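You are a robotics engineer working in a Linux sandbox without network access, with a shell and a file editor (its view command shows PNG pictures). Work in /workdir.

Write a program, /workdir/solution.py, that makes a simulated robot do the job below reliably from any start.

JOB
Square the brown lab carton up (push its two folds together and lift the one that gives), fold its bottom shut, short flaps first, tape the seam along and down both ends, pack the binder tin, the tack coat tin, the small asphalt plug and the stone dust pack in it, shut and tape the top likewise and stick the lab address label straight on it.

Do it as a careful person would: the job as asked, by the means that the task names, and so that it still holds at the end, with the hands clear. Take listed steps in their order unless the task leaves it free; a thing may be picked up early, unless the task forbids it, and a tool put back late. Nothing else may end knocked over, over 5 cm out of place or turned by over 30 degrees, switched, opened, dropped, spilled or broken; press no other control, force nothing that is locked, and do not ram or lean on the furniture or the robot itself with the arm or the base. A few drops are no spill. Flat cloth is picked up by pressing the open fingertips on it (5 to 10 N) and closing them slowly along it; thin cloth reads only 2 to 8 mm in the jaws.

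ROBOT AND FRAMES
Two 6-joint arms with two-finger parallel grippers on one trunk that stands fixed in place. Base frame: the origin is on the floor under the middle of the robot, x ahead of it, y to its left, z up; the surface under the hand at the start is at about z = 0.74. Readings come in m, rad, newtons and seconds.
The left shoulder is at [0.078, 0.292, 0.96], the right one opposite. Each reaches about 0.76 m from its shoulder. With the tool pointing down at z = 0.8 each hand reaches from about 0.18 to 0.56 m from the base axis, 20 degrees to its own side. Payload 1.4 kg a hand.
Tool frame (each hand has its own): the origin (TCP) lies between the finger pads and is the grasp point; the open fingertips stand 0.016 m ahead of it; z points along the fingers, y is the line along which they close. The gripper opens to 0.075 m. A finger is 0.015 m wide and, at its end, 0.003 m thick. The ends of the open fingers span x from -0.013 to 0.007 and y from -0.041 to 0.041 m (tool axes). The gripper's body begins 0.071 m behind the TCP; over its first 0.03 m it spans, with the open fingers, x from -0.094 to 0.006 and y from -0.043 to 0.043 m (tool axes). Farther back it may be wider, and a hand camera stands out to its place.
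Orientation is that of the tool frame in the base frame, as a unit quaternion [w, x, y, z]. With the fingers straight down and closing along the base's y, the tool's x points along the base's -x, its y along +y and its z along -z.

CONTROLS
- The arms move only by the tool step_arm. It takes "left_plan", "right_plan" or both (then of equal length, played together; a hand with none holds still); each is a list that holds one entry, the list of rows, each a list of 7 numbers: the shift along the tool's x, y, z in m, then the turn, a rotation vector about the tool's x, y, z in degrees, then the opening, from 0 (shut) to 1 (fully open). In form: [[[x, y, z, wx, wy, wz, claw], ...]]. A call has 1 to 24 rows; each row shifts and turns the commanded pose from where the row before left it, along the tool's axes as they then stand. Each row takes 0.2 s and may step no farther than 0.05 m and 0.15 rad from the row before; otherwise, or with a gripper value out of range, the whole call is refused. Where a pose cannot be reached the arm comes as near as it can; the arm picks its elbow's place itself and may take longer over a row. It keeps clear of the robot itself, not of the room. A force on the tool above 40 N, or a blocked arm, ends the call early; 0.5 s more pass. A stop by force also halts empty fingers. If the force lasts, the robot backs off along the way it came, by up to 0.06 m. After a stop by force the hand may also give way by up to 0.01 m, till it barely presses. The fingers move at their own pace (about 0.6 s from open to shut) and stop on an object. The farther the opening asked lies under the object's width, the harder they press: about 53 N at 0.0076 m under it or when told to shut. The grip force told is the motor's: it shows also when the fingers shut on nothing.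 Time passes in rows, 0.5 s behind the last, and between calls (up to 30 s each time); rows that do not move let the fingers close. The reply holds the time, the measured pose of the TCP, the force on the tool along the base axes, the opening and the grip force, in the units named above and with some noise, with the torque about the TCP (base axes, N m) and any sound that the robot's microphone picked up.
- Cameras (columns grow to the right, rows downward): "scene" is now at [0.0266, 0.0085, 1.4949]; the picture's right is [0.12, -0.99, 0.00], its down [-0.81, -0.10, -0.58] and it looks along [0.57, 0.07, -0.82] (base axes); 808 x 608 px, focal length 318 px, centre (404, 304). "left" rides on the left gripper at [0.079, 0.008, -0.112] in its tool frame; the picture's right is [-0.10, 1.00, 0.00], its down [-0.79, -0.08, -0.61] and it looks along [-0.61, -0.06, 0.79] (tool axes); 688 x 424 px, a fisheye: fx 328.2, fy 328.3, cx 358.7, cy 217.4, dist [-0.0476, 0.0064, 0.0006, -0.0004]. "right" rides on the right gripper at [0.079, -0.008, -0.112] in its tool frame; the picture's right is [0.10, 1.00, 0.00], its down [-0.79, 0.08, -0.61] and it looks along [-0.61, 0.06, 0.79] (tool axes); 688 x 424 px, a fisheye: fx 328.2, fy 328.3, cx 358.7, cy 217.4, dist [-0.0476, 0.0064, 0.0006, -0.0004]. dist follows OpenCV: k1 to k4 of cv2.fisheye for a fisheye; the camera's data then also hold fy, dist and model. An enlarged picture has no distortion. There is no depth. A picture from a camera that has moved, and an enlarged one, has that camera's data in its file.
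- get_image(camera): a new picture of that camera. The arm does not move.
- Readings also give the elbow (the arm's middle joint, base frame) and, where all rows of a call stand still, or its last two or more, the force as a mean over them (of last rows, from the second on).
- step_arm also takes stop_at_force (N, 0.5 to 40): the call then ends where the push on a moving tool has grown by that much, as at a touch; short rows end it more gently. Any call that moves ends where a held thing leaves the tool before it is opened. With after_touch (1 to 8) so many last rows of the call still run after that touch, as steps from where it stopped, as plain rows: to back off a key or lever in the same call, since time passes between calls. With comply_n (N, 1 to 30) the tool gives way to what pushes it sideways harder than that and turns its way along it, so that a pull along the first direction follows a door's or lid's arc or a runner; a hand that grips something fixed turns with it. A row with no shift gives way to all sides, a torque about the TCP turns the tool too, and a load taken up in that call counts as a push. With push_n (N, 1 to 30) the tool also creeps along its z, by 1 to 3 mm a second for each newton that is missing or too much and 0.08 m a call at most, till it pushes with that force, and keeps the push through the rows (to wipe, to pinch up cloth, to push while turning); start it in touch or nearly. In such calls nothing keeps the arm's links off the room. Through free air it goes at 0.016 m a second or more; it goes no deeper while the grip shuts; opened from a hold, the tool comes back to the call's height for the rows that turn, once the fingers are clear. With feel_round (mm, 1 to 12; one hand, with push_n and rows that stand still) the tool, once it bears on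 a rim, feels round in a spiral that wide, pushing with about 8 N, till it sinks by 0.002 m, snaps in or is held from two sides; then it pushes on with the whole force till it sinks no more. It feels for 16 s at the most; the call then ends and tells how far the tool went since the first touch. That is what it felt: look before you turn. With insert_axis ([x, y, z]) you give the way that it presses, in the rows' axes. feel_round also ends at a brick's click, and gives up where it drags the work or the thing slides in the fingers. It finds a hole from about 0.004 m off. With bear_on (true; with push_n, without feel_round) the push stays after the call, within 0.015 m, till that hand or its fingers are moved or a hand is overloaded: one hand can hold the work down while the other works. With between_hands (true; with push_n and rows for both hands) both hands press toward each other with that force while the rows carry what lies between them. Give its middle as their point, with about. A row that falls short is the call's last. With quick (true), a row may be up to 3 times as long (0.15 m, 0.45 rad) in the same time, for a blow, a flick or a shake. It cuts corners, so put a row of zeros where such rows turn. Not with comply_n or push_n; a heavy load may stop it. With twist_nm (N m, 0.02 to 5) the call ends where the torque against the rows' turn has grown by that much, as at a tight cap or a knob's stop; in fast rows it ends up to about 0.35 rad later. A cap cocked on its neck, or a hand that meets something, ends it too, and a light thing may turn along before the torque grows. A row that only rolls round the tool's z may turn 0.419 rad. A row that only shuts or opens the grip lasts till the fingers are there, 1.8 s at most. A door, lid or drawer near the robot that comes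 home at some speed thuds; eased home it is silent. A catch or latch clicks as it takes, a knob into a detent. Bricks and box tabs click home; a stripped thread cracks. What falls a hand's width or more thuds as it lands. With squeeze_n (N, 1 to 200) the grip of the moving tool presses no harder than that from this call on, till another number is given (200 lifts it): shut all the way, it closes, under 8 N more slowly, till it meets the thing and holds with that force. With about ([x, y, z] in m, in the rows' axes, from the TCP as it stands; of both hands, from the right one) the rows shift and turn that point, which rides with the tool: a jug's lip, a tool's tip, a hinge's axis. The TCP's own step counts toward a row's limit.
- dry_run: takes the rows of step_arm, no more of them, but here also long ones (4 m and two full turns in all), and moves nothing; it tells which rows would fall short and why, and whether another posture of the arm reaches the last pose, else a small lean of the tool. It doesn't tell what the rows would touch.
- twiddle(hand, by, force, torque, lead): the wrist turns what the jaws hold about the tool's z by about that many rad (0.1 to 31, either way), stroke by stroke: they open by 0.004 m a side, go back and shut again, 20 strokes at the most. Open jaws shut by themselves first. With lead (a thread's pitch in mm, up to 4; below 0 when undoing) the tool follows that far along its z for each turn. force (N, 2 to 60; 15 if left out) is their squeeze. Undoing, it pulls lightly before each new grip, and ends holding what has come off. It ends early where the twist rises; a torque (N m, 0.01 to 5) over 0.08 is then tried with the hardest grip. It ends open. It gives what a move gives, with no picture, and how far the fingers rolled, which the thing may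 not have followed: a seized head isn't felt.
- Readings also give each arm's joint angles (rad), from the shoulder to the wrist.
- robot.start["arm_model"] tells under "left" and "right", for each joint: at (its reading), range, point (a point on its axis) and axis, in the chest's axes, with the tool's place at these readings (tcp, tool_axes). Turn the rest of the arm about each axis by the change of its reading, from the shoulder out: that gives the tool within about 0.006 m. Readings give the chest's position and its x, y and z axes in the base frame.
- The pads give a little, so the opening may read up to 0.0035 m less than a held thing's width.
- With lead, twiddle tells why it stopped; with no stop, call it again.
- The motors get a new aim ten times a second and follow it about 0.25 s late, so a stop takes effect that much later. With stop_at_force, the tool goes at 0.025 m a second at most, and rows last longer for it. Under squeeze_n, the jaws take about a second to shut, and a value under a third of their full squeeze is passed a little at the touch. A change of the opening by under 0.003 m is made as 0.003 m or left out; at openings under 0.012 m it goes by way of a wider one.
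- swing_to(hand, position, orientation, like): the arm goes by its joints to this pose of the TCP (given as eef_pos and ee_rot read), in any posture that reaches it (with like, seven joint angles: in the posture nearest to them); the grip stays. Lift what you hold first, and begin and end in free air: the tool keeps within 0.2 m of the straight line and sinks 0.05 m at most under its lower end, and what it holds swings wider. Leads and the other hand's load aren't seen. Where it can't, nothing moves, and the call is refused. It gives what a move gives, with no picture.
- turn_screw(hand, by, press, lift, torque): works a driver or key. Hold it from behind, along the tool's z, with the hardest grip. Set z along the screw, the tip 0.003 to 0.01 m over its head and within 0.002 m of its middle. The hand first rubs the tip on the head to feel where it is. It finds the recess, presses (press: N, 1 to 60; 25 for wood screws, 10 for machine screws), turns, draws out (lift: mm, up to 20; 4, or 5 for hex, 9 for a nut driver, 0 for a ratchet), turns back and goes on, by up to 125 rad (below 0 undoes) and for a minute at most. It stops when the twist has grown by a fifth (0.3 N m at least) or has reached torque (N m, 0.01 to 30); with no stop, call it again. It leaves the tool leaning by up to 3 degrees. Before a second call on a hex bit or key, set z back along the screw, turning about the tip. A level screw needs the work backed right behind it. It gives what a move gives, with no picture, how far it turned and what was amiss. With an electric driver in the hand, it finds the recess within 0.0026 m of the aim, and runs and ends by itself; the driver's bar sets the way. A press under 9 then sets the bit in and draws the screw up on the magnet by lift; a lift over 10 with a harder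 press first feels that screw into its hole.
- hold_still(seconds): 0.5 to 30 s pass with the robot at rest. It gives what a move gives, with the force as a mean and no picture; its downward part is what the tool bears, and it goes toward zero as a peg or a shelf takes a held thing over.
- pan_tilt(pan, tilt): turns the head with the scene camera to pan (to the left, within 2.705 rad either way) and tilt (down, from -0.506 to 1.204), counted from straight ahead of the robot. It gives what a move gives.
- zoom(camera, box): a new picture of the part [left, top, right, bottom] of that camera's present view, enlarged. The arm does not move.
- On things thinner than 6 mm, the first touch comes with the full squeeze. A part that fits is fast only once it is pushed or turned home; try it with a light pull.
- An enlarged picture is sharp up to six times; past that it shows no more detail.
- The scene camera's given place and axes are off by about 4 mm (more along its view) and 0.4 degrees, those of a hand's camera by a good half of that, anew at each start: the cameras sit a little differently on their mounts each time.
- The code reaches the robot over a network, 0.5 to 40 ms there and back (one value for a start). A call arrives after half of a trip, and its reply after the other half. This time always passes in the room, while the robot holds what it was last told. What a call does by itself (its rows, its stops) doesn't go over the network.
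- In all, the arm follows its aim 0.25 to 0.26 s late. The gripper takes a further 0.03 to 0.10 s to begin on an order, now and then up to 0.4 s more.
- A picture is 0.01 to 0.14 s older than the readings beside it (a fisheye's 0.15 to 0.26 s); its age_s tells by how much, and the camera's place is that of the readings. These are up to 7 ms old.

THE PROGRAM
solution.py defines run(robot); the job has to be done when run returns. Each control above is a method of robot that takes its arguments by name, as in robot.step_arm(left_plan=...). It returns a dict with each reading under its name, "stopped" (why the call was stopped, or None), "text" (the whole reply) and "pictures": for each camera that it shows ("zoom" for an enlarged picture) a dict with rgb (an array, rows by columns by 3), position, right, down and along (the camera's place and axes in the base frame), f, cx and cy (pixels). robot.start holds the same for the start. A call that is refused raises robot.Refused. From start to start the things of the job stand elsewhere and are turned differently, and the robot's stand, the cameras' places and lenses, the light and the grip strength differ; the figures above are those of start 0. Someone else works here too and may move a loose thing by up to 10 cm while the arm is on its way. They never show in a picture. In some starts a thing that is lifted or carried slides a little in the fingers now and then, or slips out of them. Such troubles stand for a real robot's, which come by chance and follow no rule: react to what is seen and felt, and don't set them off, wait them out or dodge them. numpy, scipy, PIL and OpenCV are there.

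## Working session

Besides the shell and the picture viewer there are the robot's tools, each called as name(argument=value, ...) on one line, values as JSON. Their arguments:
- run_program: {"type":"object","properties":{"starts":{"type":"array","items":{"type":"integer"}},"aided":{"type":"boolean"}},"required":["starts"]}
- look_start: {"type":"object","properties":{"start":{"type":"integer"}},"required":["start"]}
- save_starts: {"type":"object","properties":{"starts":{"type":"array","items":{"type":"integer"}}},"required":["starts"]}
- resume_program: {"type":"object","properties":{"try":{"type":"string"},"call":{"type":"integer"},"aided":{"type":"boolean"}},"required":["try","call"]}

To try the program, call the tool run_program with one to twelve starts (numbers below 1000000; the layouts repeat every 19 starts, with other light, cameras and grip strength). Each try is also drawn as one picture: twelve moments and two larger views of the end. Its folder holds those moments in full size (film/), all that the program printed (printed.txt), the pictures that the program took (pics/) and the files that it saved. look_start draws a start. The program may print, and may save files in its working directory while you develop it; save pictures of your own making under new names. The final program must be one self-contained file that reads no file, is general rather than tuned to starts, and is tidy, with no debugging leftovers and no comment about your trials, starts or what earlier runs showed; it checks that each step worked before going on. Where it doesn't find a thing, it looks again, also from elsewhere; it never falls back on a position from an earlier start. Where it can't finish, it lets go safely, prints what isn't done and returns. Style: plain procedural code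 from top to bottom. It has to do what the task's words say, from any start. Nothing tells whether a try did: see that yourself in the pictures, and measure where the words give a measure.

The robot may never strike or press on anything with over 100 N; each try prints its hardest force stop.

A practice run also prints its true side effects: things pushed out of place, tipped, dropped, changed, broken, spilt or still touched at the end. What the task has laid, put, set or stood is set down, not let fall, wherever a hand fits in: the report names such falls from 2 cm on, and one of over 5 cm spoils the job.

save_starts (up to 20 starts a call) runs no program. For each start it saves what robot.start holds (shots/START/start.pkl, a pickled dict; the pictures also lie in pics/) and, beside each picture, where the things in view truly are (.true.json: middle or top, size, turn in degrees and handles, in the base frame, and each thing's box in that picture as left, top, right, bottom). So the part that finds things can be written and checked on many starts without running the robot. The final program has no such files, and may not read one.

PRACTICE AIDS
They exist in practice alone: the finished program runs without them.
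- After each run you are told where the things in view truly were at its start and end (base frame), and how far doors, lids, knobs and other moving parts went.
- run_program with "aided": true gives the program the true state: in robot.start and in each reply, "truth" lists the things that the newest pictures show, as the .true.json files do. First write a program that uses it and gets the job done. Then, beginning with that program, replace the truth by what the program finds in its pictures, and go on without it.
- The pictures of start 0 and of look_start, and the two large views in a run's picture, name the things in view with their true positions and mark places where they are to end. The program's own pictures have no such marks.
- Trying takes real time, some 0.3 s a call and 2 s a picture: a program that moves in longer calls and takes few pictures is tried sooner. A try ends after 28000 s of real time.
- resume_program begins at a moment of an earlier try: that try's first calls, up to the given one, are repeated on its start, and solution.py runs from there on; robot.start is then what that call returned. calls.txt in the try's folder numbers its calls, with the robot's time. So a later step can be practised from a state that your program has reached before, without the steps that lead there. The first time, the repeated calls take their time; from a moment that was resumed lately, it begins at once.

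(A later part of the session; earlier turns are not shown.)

```bash
cd /workdir; cat dev/kin.py; cat dev/lib.py
```

```text
import numpy as np
from scipy.spatial.transform import Rotation as Rot

SIDE = {"left": 1.0, "right": -1.0}
LOW = np.array([-2.583, -1.535, 0.035, -1.535, -1.535, -2.059])
HIGH = np.array([2.583, 2.059, 3.054, 1.535, 1.535, 2.059])
UPPER, FORE, FORE_BEND, WRIST, HAND, CRANK = 0.2639, 0.2522, 0.2402, 0.074, 0.1662, 0.044


def unit(v):
    v = np.asarray(v, float)
    return v / np.linalg.norm(v)


def rot(axis, deg):
    return Rot.from_rotvec(unit(axis) * np.radians(deg)).as_matrix()


def fk(hand, q):
    """q: azimuth, shoulder, elbow, wrist pitch, wrist yaw, roll. Gives TCP, axes and joint points."""
    az = q[0]
    r = np.array([np.cos(az), np.sin(az), 0.0]); n = np.array([-r[1], r[0], 0.0]); up = np.array([0, 0, 1.0])
    d = lambda a: r * np.sin(a) + up * np.cos(a)
    s = np.array([0.06, 0.3 * SIDE[hand], 0.96]) + 0.02 * r
    e = s + UPPER * d(q[1])
    w = e + FORE * d(q[1] + q[2] - FORE_BEND)
    ph = q[1] + q[2] + q[3]
    c = w + WRIST * d(ph)
    z = d(ph) * np.cos(q[4]) + n * np.sin(q[4])
    x0 = d(ph + np.pi / 2); y0 = np.cross(z, x0)
    x = x0 * np.cos(q[5]) + y0 * np.sin(q[5])
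    R = np.column_stack([x, np.cross(z, x), z])
    return c + HAND * z + CRANK * x, R, [s, e, w, c]


def ik(hand, p, R):
    z, x = R[:, 2], R[:, 0]
    c = np.asarray(p) - HAND * z - CRANK * x - np.array([0.06, 0.3 * SIDE[hand], 0.96])
    az = np.arctan2(c[1], c[0])
    r = np.array([np.cos(az), np.sin(az), 0.0]); n = np.array([-r[1], r[0], 0.0])
    yaw = np.arcsin(np.clip(z @ n, -1, 1))
    ph = np.arctan2(z @ r, z[2]) % (2 * np.pi)
    if ph > 1.75 * np.pi:
        ph -= 2 * np.pi
    x0 = r * np.cos(ph) - np.array([0, 0, 1.0]) * np.sin(ph)
    roll = np.arctan2(x @ np.cross(z, x0), x @ x0)
    u, v = c @ r - 0.02 - WRIST * np.sin(ph), c[2] - WRIST * np.cos(ph)
    cs = (u * u + v * v - UPPER ** 2 - FORE ** 2) / (2 * UPPER * FORE)
    if abs(cs) > 1:
        return None
    b = np.arccos(cs)
    sh = np.arctan2(u, v) - np.arctan2(FORE * np.sin(b), UPPER + FORE * cs)
    el = b + FORE_BEND
    return np.array([az, sh, el, ph - sh - el, yaw, roll])


def margin(hand, p, R):
    q = ik(hand, p, R)
    if q is None:
        return -1.0
    return min(np.min(q - LOW), np.min(HIGH - q), q[2] - FORE_BEND - 0.15)
import time, pickle, os, sys
import numpy as np
from kin import *
from PIL import Image
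np.set_printoptions(precision=4,suppress=True,linewidth=220)
DOWN=np.diag([-1.0,1,-1])
X,Y,Z=np.eye(3)
ST={}
def pose(h):
    r=ST['r']; w,x,y,z=r[h+'_ee_rot']
    return np.array(r[h+'_eef_pos']),Rot.from_quat([x,y,z,w]).as_matrix()
def quat(R):
    x,y,z,w=Rot.from_matrix(R).as_quat(); return [w,x,y,z]
def rv(R): return Rot.from_matrix(R).as_rotvec()
def begin(robot):
    ST.update(robot=robot,r=robot.start,cmd={},claw={},t0=time.time(),n=0,truth={})
    for h in SIDE:
        ST['cmd'][h]=pose(h); w=robot.start[h+'_grip_width']
        ST['claw'][h]=0.0 if robot.start[h+'_grasp_force']>3 else min(1.0,w/0.075)
    note(robot.start); ST['V']={}
    if robot.start['time']>0.5:
        import glob
        key=np.hstack(stamp(robot.start)); best=(1e9,None)
        for f in sorted(glob.glob('/workdir/runs/*/cmdlog.pkl'))[::-1][:60]:
            try: L=pickle.load(open(f,'rb'))
            except Exception: continue
            for k in L:
                d=np.abs((np.hstack(k)-key)*[0.002,1,1,1,1,1,1]).max()
                if d<best[0]-1e-9: best=(d,L[k],f)
        if best[0]>0.008: print('no command log for this moment',key,best[0])
        else: ST['cmd'],ST['claw'],T,ST['V']=pickle.loads(best[1]); ST['truth']={**T,**ST['truth']}
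def stamp(r): return (r['time'],tuple(r['left_eef_pos']),tuple(r['right_eef_pos']))
LOG={}
def log_state():
    LOG[stamp(ST['r'])]=pickle.dumps((ST['cmd'],ST['claw'],ST['truth'],ST['V']))
    if len(LOG)%10==0: save_log()
def save_log():
    if LOG: pickle.dump(LOG,open('cmdlog.pkl','wb'))
import atexit; atexit.register(save_log)
def note(r):
    for t in r.get('truth',[]) or []: ST['truth'][t['name']]=t
def call(name,**kw):
    r=getattr(ST['robot'],name)(**kw); ST['n']+=1; note(r)
    if 'left_eef_pos' in r: ST['r']=r
    ST.setdefault('heard',[]).extend(l.split(':',1)[1].strip() for l in r['text'].split('\n') if l.startswith('heard'))
    log_state()
    return r
def tool(az=0,pitch=0,roll=0,yaw=0):
    """tool down, pitched forward by pitch, heading az, rolled about own z"""
    return rot(Z,az)@rot(Y,-pitch)@DOWN@rot(X,-yaw)@rot(Z,roll)
def play(paths,**kw):
    """paths: hand -> list of (p,R,claw) one per row"""
    n=len(next(iter(paths.values()))); r=None
    for i in range(0,n,24):
        args={}
        for h,path in paths.items():
            p,R=ST['cmd'][h]; rows=[]
            for p1,R1,c in path[i:i+24]:
                rows.append([*map(float,R.T@(p1-p)),*map(float,np.degrees(rv(R.T@R1))),float(c)]); p,R=p1,R1
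            args[h+'_plan']=[rows]; ST['cmd'][h]=(p,R); ST['claw'][h]=c
        r=call('step_arm',**args,**kw)
        if 'out of reach' in r['text']:
            raise RuntimeError([l for l in r['text'].split('\n') if 'out of reach' in l])
        if r['stopped']:
            for h in paths: ST['cmd'][h]=pose(h)
            log_state(); break
    return r
def between(a,b,s):
    return a[0]+(b[0]-a[0])*s, a[1]@Rot.from_rotvec(rv(a[1].T@b[1])*s).as_matrix()
def nrows(a,b,step,turn): return max(1,int(np.ceil(max(np.linalg.norm(b[0]-a[0])/step,np.linalg.norm(rv(a[1].T@b[1]))/turn)-1e-6)))
def move2(goals,step=0.03,turn=0.12,claw=None,**kw):
    """goals: hand -> list of (p,R) waypoints, equal length"""
    paths={h:[] for h in goals}; cur={h:ST['cmd'][h] for h in goals}
    for k in range(len(next(iter(goals.values())))):
        nxt={h:(np.array(g[k][0],float) if g[k][0] is not None else cur[h][0], g[k][1] if g[k][1] is not None else cur[h][1]) for h,g in goals.items()}
        n=max(nrows(cur[h],nxt[h],step,turn) for h in goals)
        for h in goals:
            c=ST['claw'][h] if claw is None else (claw.get(h,ST['claw'][h]) if isinstance(claw,dict) else claw)
            paths[h]+=[(*between(cur[h],nxt[h],(i+1)/n),c) for i in range(n)]
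        cur=nxt
    return play(paths,**kw)
def move(h,p=None,R=None,**kw): return move2({h:[(p,R)]},**kw)
def shift(h,d,**kw): return move(h,ST['cmd'][h][0]+np.array(d,float),None,**kw)
def grip(h,c,n=1,**kw): return play({h:[(*ST['cmd'][h],c)]*n},**kw)
def jpath(h,a,b,step=0.04,turn=0.13):
    qa,qb=ik(h,*a),ik(h,*b)
    assert qb is not None, ('unreachable',h,b[0])
    if margin(h,*b)<0: print('  !! limit',h,b[0],qb)
    n=1
    while True:
        P=[a]+[fk(h,qa+(qb-qa)*(i+1)/n)[:2] for i in range(n)]
        if all(nrows(P[i],P[i+1],step,turn)==1 for i in range(n)): return P[1:]
        n+=1
def travel2(goals,claw=None,**kw):
    paths={}
    for h,ws in goals.items():
        cur=ST['cmd'][h]; P=[]
        for p,R in ws:
            b=(np.array(p,float),R); P+=jpath(h,cur,b,**kw); cur=b
        c=ST['claw'][h] if claw is None else (claw.get(h,ST['claw'][h]) if isinstance(claw,dict) else claw)
        paths[h]=[(p,R,c) for p,R in P]
    n=max(map(len,paths.values()))
    return play({h:P+[P[-1]]*(n-len(P)) for h,P in paths.items()})
def travel(h,p,R,**kw): return travel2({h:[(p,R)]},**kw)
def show(tag,*hs):
    r=ST['r']; s=f"[{ST['n']}] {tag} t={r['time']} rt={time.time()-ST['t0']:.0f}"
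    for h in hs:
        p,R=pose(h); pc,Rc=ST['cmd'][h]
        s+=f" | {h[0]} p={p} e={((p-pc)*1000).round(1)} er={np.degrees(rv(R@Rc.T)).round(1)} F={r[h+'_force']} w={r[h+'_grip_width']}"
    snd=[l for l in r['text'].split('\n') if 'sound' in l or 'heard' in l or 'short' in l]
    print(s,r['stopped'] or '',*snd,flush=True)
def snap(name,cam='scene',box=None):
    r=call('zoom',camera=cam,box=[float(b) for b in box]) if box is not None else call('get_image',camera=cam)
    pic=r['pictures']['zoom' if box is not None else cam]
    if name:
        Image.fromarray(pic['rgb']).save(name+'.png'); pickle.dump(dict(pic,state={k:v for k,v in ST['r'].items() if k not in('pictures','text')},truth=r.get('truth')),open(name+'.pkl','wb'))
    if box is None: ST['cam_'+cam]=pic
    return pic
def project(pic,P):
    d=np.asarray(P,float)-pic['position']; x,y,z=d@pic['right'],d@pic['down'],d@pic['along']
    if pic.get('model')=='fisheye':
        r=np.hypot(x,y)+1e-12; th=np.arctan2(r,z); k=pic['dist']
        td=th*(1+k[0]*th**2+k[1]*th**4+k[2]*th**6+k[3]*th**8)
        return np.stack([pic['cx']+pic['f']*td*x/r,pic['cy']+pic.get('fy',pic['f'])*td*y/r],-1)
    return np.stack([pic['cx']+pic['f']*x/z,pic['cy']+pic['f']*y/z],-1)
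def ray(pic,uv):
    uv=np.asarray(uv,float); x=(uv[...,0]-pic['cx'])/pic['f']; y=(uv[...,1]-pic['cy'])/pic.get('fy',pic['f']); z=np.ones_like(x)
    if pic.get('model')=='fisheye':
        td=np.hypot(x,y)+1e-12; th=td.copy(); k=pic['dist']
        for _ in range(8): th=td/(1+k[0]*th**2+k[1]*th**4+k[2]*th**6+k[3]*th**8)
        x,y,z=x/td*np.sin(th),y/td*np.sin(th),np.cos(th)
    d=x[...,None]*pic['right']+y[...,None]*pic['down']+z[...,None]*pic['along']
    return d/np.linalg.norm(d,axis=-1,keepdims=True)
def on_level(pic,uv,z):
    d=ray(pic,uv); return pic['position']+d*((z-pic['position'][2])/d[...,2])[...,None]
def snap_at(name,P,half):
    """zoomed scene picture round a point"""
    pic=ST.get('cam_scene') or ST['robot'].start['pictures'].get('scene') or snap(None)
    ST['cam_scene']=pic
    u,v=project(pic,P); w=half*pic['f']/((np.array(P)-pic['position'])@pic['along'])
    return snap(name,'scene',[max(0,u-w*1.33),max(0,v-w),min(808,u+w*1.33),min(608,v+w)])
def angles():
    return ' '.join(f"{n[17:].replace(' ','_')}={t['now']:.0f}" for n,t in sorted(ST['truth'].items()) if 'now' in t)
def tipto(tip,R): return (np.array(tip,float)-0.016*R[:,2],R)
def short():
    T=ST['truth']; s=''
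    for n in('right wall','left wall','back wall','left bottom flap','right bottom flap','front bottom flap','back bottom flap','left top flap','right top flap','front top flap','back top flap'):
        t=T.get('brown lab carton '+n)
        if t: s+=' %s=%.0f'%(''.join(w[0] for w in n.split()),t['now'])
    t=T.get('brown lab carton inside',{})
    return s+f" in={t.get('top')} {t.get('yaw')}"
KP=np.array([80,80,80,10,10,10.])
def jac(h,q):
    p,R,_=fk(h,q); J=np.zeros((6,6))
    for i in range(6):
        d=q.copy(); d[i]+=1e-5; p1,R1,_=fk(h,d); J[:3,i]=(p1-p)/1e-5; J[3:,i]=rv(R1@R.T)/1e-5
    return J
def loaded(h,p,R,F,at=None,M=None):
    """commanded pose that makes the hand at (p,R) push with force F at the point at"""
    q=ik(h,p,R); at=p+0.016*R[:,2] if at is None else at
    W=np.r_[F,np.cross(at-p,F)+(0 if M is None else M)]
    return fk(h,q+jac(h,q).T@W/KP)[:2]
def joints(tag,h):
    q=ik(h,*pose(h)); qc=ik(h,*ST['cmd'][h]); r=ST['r']
    tau=jac(h,q).T@np.r_[r[h+'_force'],r[h+'_wrist_torque']]
    print('   ',tag,h,'dq',(q-qc).round(3),'tau',tau.round(2),'k',(tau/(q-qc)).round(0))
def _quad(a,b,c,d,n=5,m=4):
    s=np.linspace(0,1,n)[:,None,None]; t=np.linspace(0,1,m)[None,:,None]
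    a,b,c,d=map(np.array,(a,b,c,d))
    return ((1-s)*((1-t)*a+t*b)+s*((1-t)*c+t*d)).reshape(-1,3)
def _box(x,y,z,n=0.015):
    g=[np.linspace(a,b,max(2,int(round(abs(b-a)/n))+1)) for a,b in(x,y,z)]
    return np.stack(np.meshgrid(*g),-1).reshape(-1,3)
def hand_points(w=0.0):
    P=[]
    for s in(1,-1):
        for t0,t1 in((0,0),(0.003,0.026)):
            P.append(_quad([-0.008,s*(w/2+t0),0.016],[0.007,s*(w/2+t0),0.016],[-0.06,s*(w/2+t1),-0.042],[0.016,s*(w/2+t1),-0.042],8,5))
        P.append(_box((-0.092,0.018),(s*w/2,s*(w/2+0.028)),(-0.062,-0.046)))
    P.append(_box((-0.096,0.02),(-0.045,0.045),(-0.08,-0.056))); P.append(_box((-0.096,-0.08),(-0.058,0),(-0.06,-0.046)))
    P.append(_box((-0.08,-0.01),(-0.035,0.035),(-0.135,-0.08),0.02)); P.append(_box((-0.1,-0.08),(-0.035,0.035),(-0.105,-0.08),0.02))
    P.append(_box((0.07,0.1),(-0.02,0.02),(-0.135,-0.105))); P.append(_box((0,0.07),(-0.005,0.005),(-0.125,-0.115)))
    P.append(_box((-0.085,0.0),(-0.042,0.042),(-0.2,-0.135),0.03))
    return np.vstack(P)
def box_dist(P,c,R,half):
    d=np.abs((P-c)@R)-half
    return np.linalg.norm(np.maximum(d,0),axis=-1)+np.minimum(d.max(-1),0)
def cyl_dist(P,c,r,top):
    d=np.stack([np.linalg.norm(P[...,:2]-np.array(c)[:2],axis=-1)-r,P[...,2]-top],-1)
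    return np.linalg.norm(np.maximum(d,0),axis=-1)+np.minimum(d.max(-1),0)
def gaps(p,R,w=0.0,T=None):
    T=T or ST['truth']; P=p+hand_points(w)@R.T; o={}
    t=T.get('label feeder')
    if t: o['feeder']=box_dist(P,np.array(t['centre']),rot(Z,t['yaw']),np.array(t['size'])/2).min()
    t=T.get('lab address label')
    if t: o['label']=box_dist(P,np.array(t['centre']),rot(Z,t['yaw']),np.array([0.038,0.057,0.001])).min()
    t=T.get('red tape gun')
    if t:
        G=rot(Z,t['yaw']); c=np.array(t['centre'])
        o['gun']=min(cyl_dist(P,c+G@[0.036,0.009,0],0.054,0.798).min(),cyl_dist(P,c+G@[0.142,-0.05,0],0.025,0.798).min(),box_dist(P,c+G@[-0.092,-0.018,0],G,np.array([0.062,0.011,0.018])).min())
    for n in('binder tin','tack coat tin','small asphalt plug','stone dust pack'):
        if n in T: o['items']=min(o.get('items',1),cyl_dist(P,T[n]['centre'],0.045 if 'pack' in n else 0.028,0.778).min())
    return {k:round(float(v),3) for k,v in o.items()}
def carton_frame():
    t=ST['truth']['brown lab carton inside']; yaw=t['yaw']; a=np.radians(yaw); u=np.array([np.cos(a),np.sin(a),0]); v=np.cross(Z,u)
    return np.array([*t['top'][:2],0.74])+0.0445*v,u,v,yaw
def wrist_force(h,at=None):
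    """force that the hand exerts at the point at (fingertip), from the wrist's deflection; only the part across the arm"""
    p,R=pose(h); q=ik(h,p,R); qc=ik(h,*ST['cmd'][h]); J=jac(h,q); at=p+0.016*R[:,2] if at is None else at
    Jp=J[:3]+np.cross(J[3:].T,at-p).T
    tau=KP*(qc-q); W=np.array([.04,.04,.04,1,1,1])[:,None]
    return np.linalg.lstsq(W*Jp.T,W[:,0]*tau,rcond=None)[0],tau
def body_gap(h,p,R,w=0):
    q=ik(h,p,R)
    if q is None: return -1
    H=p+hand_points(w)@R.T; s,e,wr,c=fk(h,q)[2]; d=unit(e-s); t=np.clip((H-s)@d,0,0.264)
    return min(np.maximum(H[:,0]-0.145,H[:,2]-0.86).min()-0.015,np.linalg.norm(H-s-t[:,None]*d,axis=1).min()-0.045,
               cyl_dist(H,(0.06,0.3*SIDE[h]),0.06,0.96).min(),np.hypot(H[:,0],H[:,1]).min()-0.05,min(np.hypot(*wr[:2]),np.hypot(*c[:2]))-0.095)
def apart(a,b,wa=0,wb=0):
    from scipy.spatial import cKDTree
    return round(float(cKDTree(a[0]+hand_points(wa)@a[1].T).query(b[0]+hand_points(wb)@b[1].T)[0].min()),3)
def tip(h):
    p,R=pose(h); return p+0.016*R[:,2]
def cs(a): return np.cos(np.radians(a)),np.sin(np.radians(a))
def arm_points(h,p,R,w=0):
    """points and radii that cover hand, wrist and forearm"""
    H=p+hand_points(w)@R.T; q=ik(h,p,R)
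    if q is None: return H,np.zeros(len(H))
    s,e,wr,c=fk(h,q)[2]; L=np.vstack([np.linspace(e,wr,8),np.linspace(wr,c,3)])
    return np.vstack([H,L]),np.r_[np.zeros(len(H)),np.full(len(L),0.04)]
def arms_apart(a,b,wa=0,wb=0):
    from scipy.spatial.distance import cdist
    A,ra=arm_points('left',*a,wa); B,rb=arm_points('right',*b,wb)
    return round(float((cdist(A,B)-ra[:,None]-rb).min()),3)
def dry(paths):
    args={}
    for h,P in paths.items():
        p,R=ST['cmd'][h]; rows=[]
        for p1,R1 in P:
            rows.append([*map(float,R.T@(p1-p)),*map(float,np.degrees(rv(R.T@R1))),0.0]); p,R=p1,R1
        args[h+'_plan']=[rows]
    return call('dry_run',**args)['text']
def touch(h,d,force=10,step=0.002):
    """move by d until contact; returns measured TCP at contact or None"""
    p,R=ST['cmd'][h]; d=np.array(d,float); n=int(np.ceil(np.linalg.norm(d)/step))
    r=play({h:[(p+d*(i+1)/n,R,ST['claw'][h]) for i in range(n)]},stop_at_force=force)
    if r['stopped']: ST['last_stop']=r['stopped']; return pose(h)[0]
def settle(h,p,tol=0.001,n=5,axes=(1,1,1)):
    """nudge the command until the measured TCP is at p"""
    for k in range(n):
        e=(p-pose(h)[0])*axes
        if np.abs(e).max()<tol: return
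        shift(h,e)
def finger(P,R,side,w=0.075):
    """pose that puts the inner edge of one fingertip at P; side: +1 the +y finger"""
    return (np.array(P,float)-0.016*R[:,2]-side*w/2*R[:,1],R)
def ftip(h,side,w=None):
    p,R=pose(h); w=ST['r'][h+'_grip_width'] if w is None else w
    return p+0.016*R[:,2]+side*w/2*R[:,1]
def gun_frame():
    t=ST['truth']['red tape gun']; return np.array(t['centre']),rot(Z,t['yaw']),t['yaw']
def park(claw=None):
    travel2({'left':[([0.3,0.4,1.0],tool(0))],'right':[([0.3,-0.4,1.0],tool(0))]},claw=claw)
def tr(n):
    t=ST['truth'].get(n,{}); return {k:t[k] for k in('centre','yaw','tilt') if k in t}
def box_pose():
    """centre of the four walls, u (along the seam), a (tube axis, bottom to top), from the truth"""
    T=ST['truth']; g=lambda n,k: np.array(T['brown lab carton '+n][k])
    l,r=g('left wall','centre'),g('right wall','centre')
    return (l+r)/2,unit(r-l),-unit(g('left wall','axis')+g('right wall','axis'))
def side_tool(n,d,gam):
    """tool that meets a wall (inward normal n), leaning by gam along d; camera toward the wall"""
    z=cs(gam)[0]*n+cs(gam)[1]*d; x=cs(gam)[1]*n-cs(gam)[0]*d
    return np.column_stack([x,np.cross(z,x),z])
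def edge(P,R):
    """pose that puts the camera-side edge of the fingertips at P"""
    return (np.array(P,float)-0.016*R[:,2]-0.007*R[:,0],R)
def etip(h):
    p,R=pose(h); return p+0.016*R[:,2]+0.007*R[:,0]
def fresh():
    for n in [n for n in ST['truth'] if 'carton' in n]: ST.setdefault('old',{})[n]=ST['truth'].pop(n)
    snap(None); miss=[n for n in ST['old'] if n not in ST['truth']]
    for n in miss: ST['truth'][n]=ST['old'][n]
    return [n[17:] for n in miss]

def squeeze_pose(h,c,u,phi,out=0.0,f=0,gam=42):
    n=u*SIDE[h]; R=side_tool(n,-cs(phi)[0]*Z+cs(phi)[1]*np.cross(Z,u),gam); P=c-n*(0.129+out)
    return loaded(h,*edge(P,R),f*n,at=P) if f else edge(P,R)
def carry(xy,yaw,phi=20):
    fresh(); c,u,a=box_pose(); u=unit(u*[1,1,0])
    if u[1]>0: u=-u
    y0=np.degrees(np.arctan2(u[1],u[0])); c1=np.array([*xy,c[2]]); U=lambda y:np.array([*cs(y),0])
    travel2({h:[squeeze_pose(h,c+0.05*Z,u,phi,0.06),squeeze_pose(h,c,u,phi,0.02)] for h in SIDE},claw=1)
    W=[(c,y0,0,0),(c,y0,0,12),(c+0.02*Z,y0,0,12)]+[(c+(c1-c)*s+0.02*Z,y0+(yaw-y0)*s,0,12) for s in np.linspace(0,1,6)[1:]]+[(c1,yaw,0,12),(c1,yaw,0,0),(c1,yaw,0.03,0),(c1+0.04*Z,yaw,0.06,0)]
    move2({h:[squeeze_pose(h,p,U(y),phi,o,f) for p,y,o,f in W] for h in SIDE},step=0.008)
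GRIP=np.array([-0.055,-0.018,0.003]); GT=np.diag([1.,-1,-1]); ROLLER=GT@(np.array([0.142,-0.0505,0])-GRIP); GCOM=GT@(np.array([0.01,0,0])-GRIP)
def gun_pose(P,u,lam,F=(0,0,0),h='right'):
    """command that puts the roller's middle at P, handle leading by lam, pushing with F"""
    v=np.cross(Z,u); x=-cs(lam)[0]*Z+cs(lam)[1]*u; R=np.column_stack([x,np.cross(v,x),v]); p=P-R@ROLLER
    W=4.9*Z; F=np.array(F,float)
    return loaded(h,p,R,F+W,at=p,M=np.cross(R@ROLLER,F)+np.cross(R@GCOM,W))
def roller(h='right'):
    p,R=pose(h); return p+R@ROLLER
def flat_frame():
    c,u,a=box_pose(); u=unit(u*[1,1,0]); u=u if u[1]<0 else -u
    return c,u,np.cross(Z,u),np.degrees(np.arctan2(u[1],u[0]))

def heard():
    h=ST.get('heard',[]); ST['heard']=[]; return ' '.join(h)
def look_pose(h,target,eye_hint,dist=0.25,best=1):
    """pose whose hand camera looks at target from about the direction eye_hint"""
    out=[]; along=np.array([-0.61,-0.06*SIDE[h],0.79]); cam=np.array([0.079,0.008*SIDE[h],-0.112])
    for az in range(-90,91,15):
        for pitch in range(-15,106,15):
            for roll in range(-105,106,15):
                for yaw in(-45,-20,0,20,45):
                    R=tool(az,pitch,roll,yaw); d=R@unit(along+[0.1,0,-0.25]); s=d@unit(-np.array(eye_hint,float))
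                    if s<0.95: continue
                    p=np.array(target)-dist*d-R@cam
                    if margin(h,p,R)>0.1 and body_gap(h,p,R,0.075)>0 and (p+hand_points(0.075)@R.T)[:,2].min()>0.78: out.append((s+0.1*min(0.4,margin(h,p,R)),p,R))
    return max(out,key=lambda o:o[0])[1:]
def zoom_at(name,h,P,half=70):
    pic=snap(None,h); a,b=project(pic,P); return snap(name,h,[max(0,a-half*1.4),max(0,b-half),min(688,a+half*1.4),min(424,b+half)])
MOCK=os.getcwd()=='/tmp/mock' or any('mock' in a for a in sys.argv[:1])
def quarter(c,u,P0,P1,yaw1,ztop,gam=45):
    """grip at P0, turn by 90 degrees about u, set down with the grip at P1"""
    y0=np.degrees(np.arctan2(u[1],u[0])); U=lambda y:np.array([*cs(y),0]); hp=lambda h,p,y,phi,o,f: squeeze_pose(h,p,U(y),phi,o,f,gam)
    travel2({h:[hp(h,P0+0.1*Z,y0,45,0.06,0),hp(h,P0+0.02*Z,y0,62,0.03,0)] for h in SIDE},claw=1)
    A=np.r_[P0[:2],ztop]; B=np.r_[P1[:2],ztop]
    W=[(P0,y0,62,0.01,0),(P0,y0,62,0,0),(P0,y0,62,0,12),(A,y0,62,0,12)]
    move2({h:[hp(h,*w) for w in W] for h in SIDE},step=0.008); snap(None); print('lifted',box_pose(),wrist_force('left')[0],wrist_force('right')[0])
    W=[(A+(B-A)*s,y0+(yaw1-y0)*min(1,2*s),62-90*s,0,12) for s in np.linspace(0,1,19)[1:]]
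    move2({h:[hp(h,*w) for w in W] for h in SIDE},step=0.015); snap(None); print('turned',box_pose()); show('','left','right')
    W=[(P1,yaw1,-28,0,12),(P1,yaw1,-28,0,6),(P1,yaw1,-28,0,0),(P1,yaw1,-20,0.03,0),(P1+0.08*Z,yaw1,0,0.06,0)]
    move2({h:[hp(h,*w) for w in W] for h in SIDE},step=0.008); print(fresh(),box_pose(),short(),heard())
```

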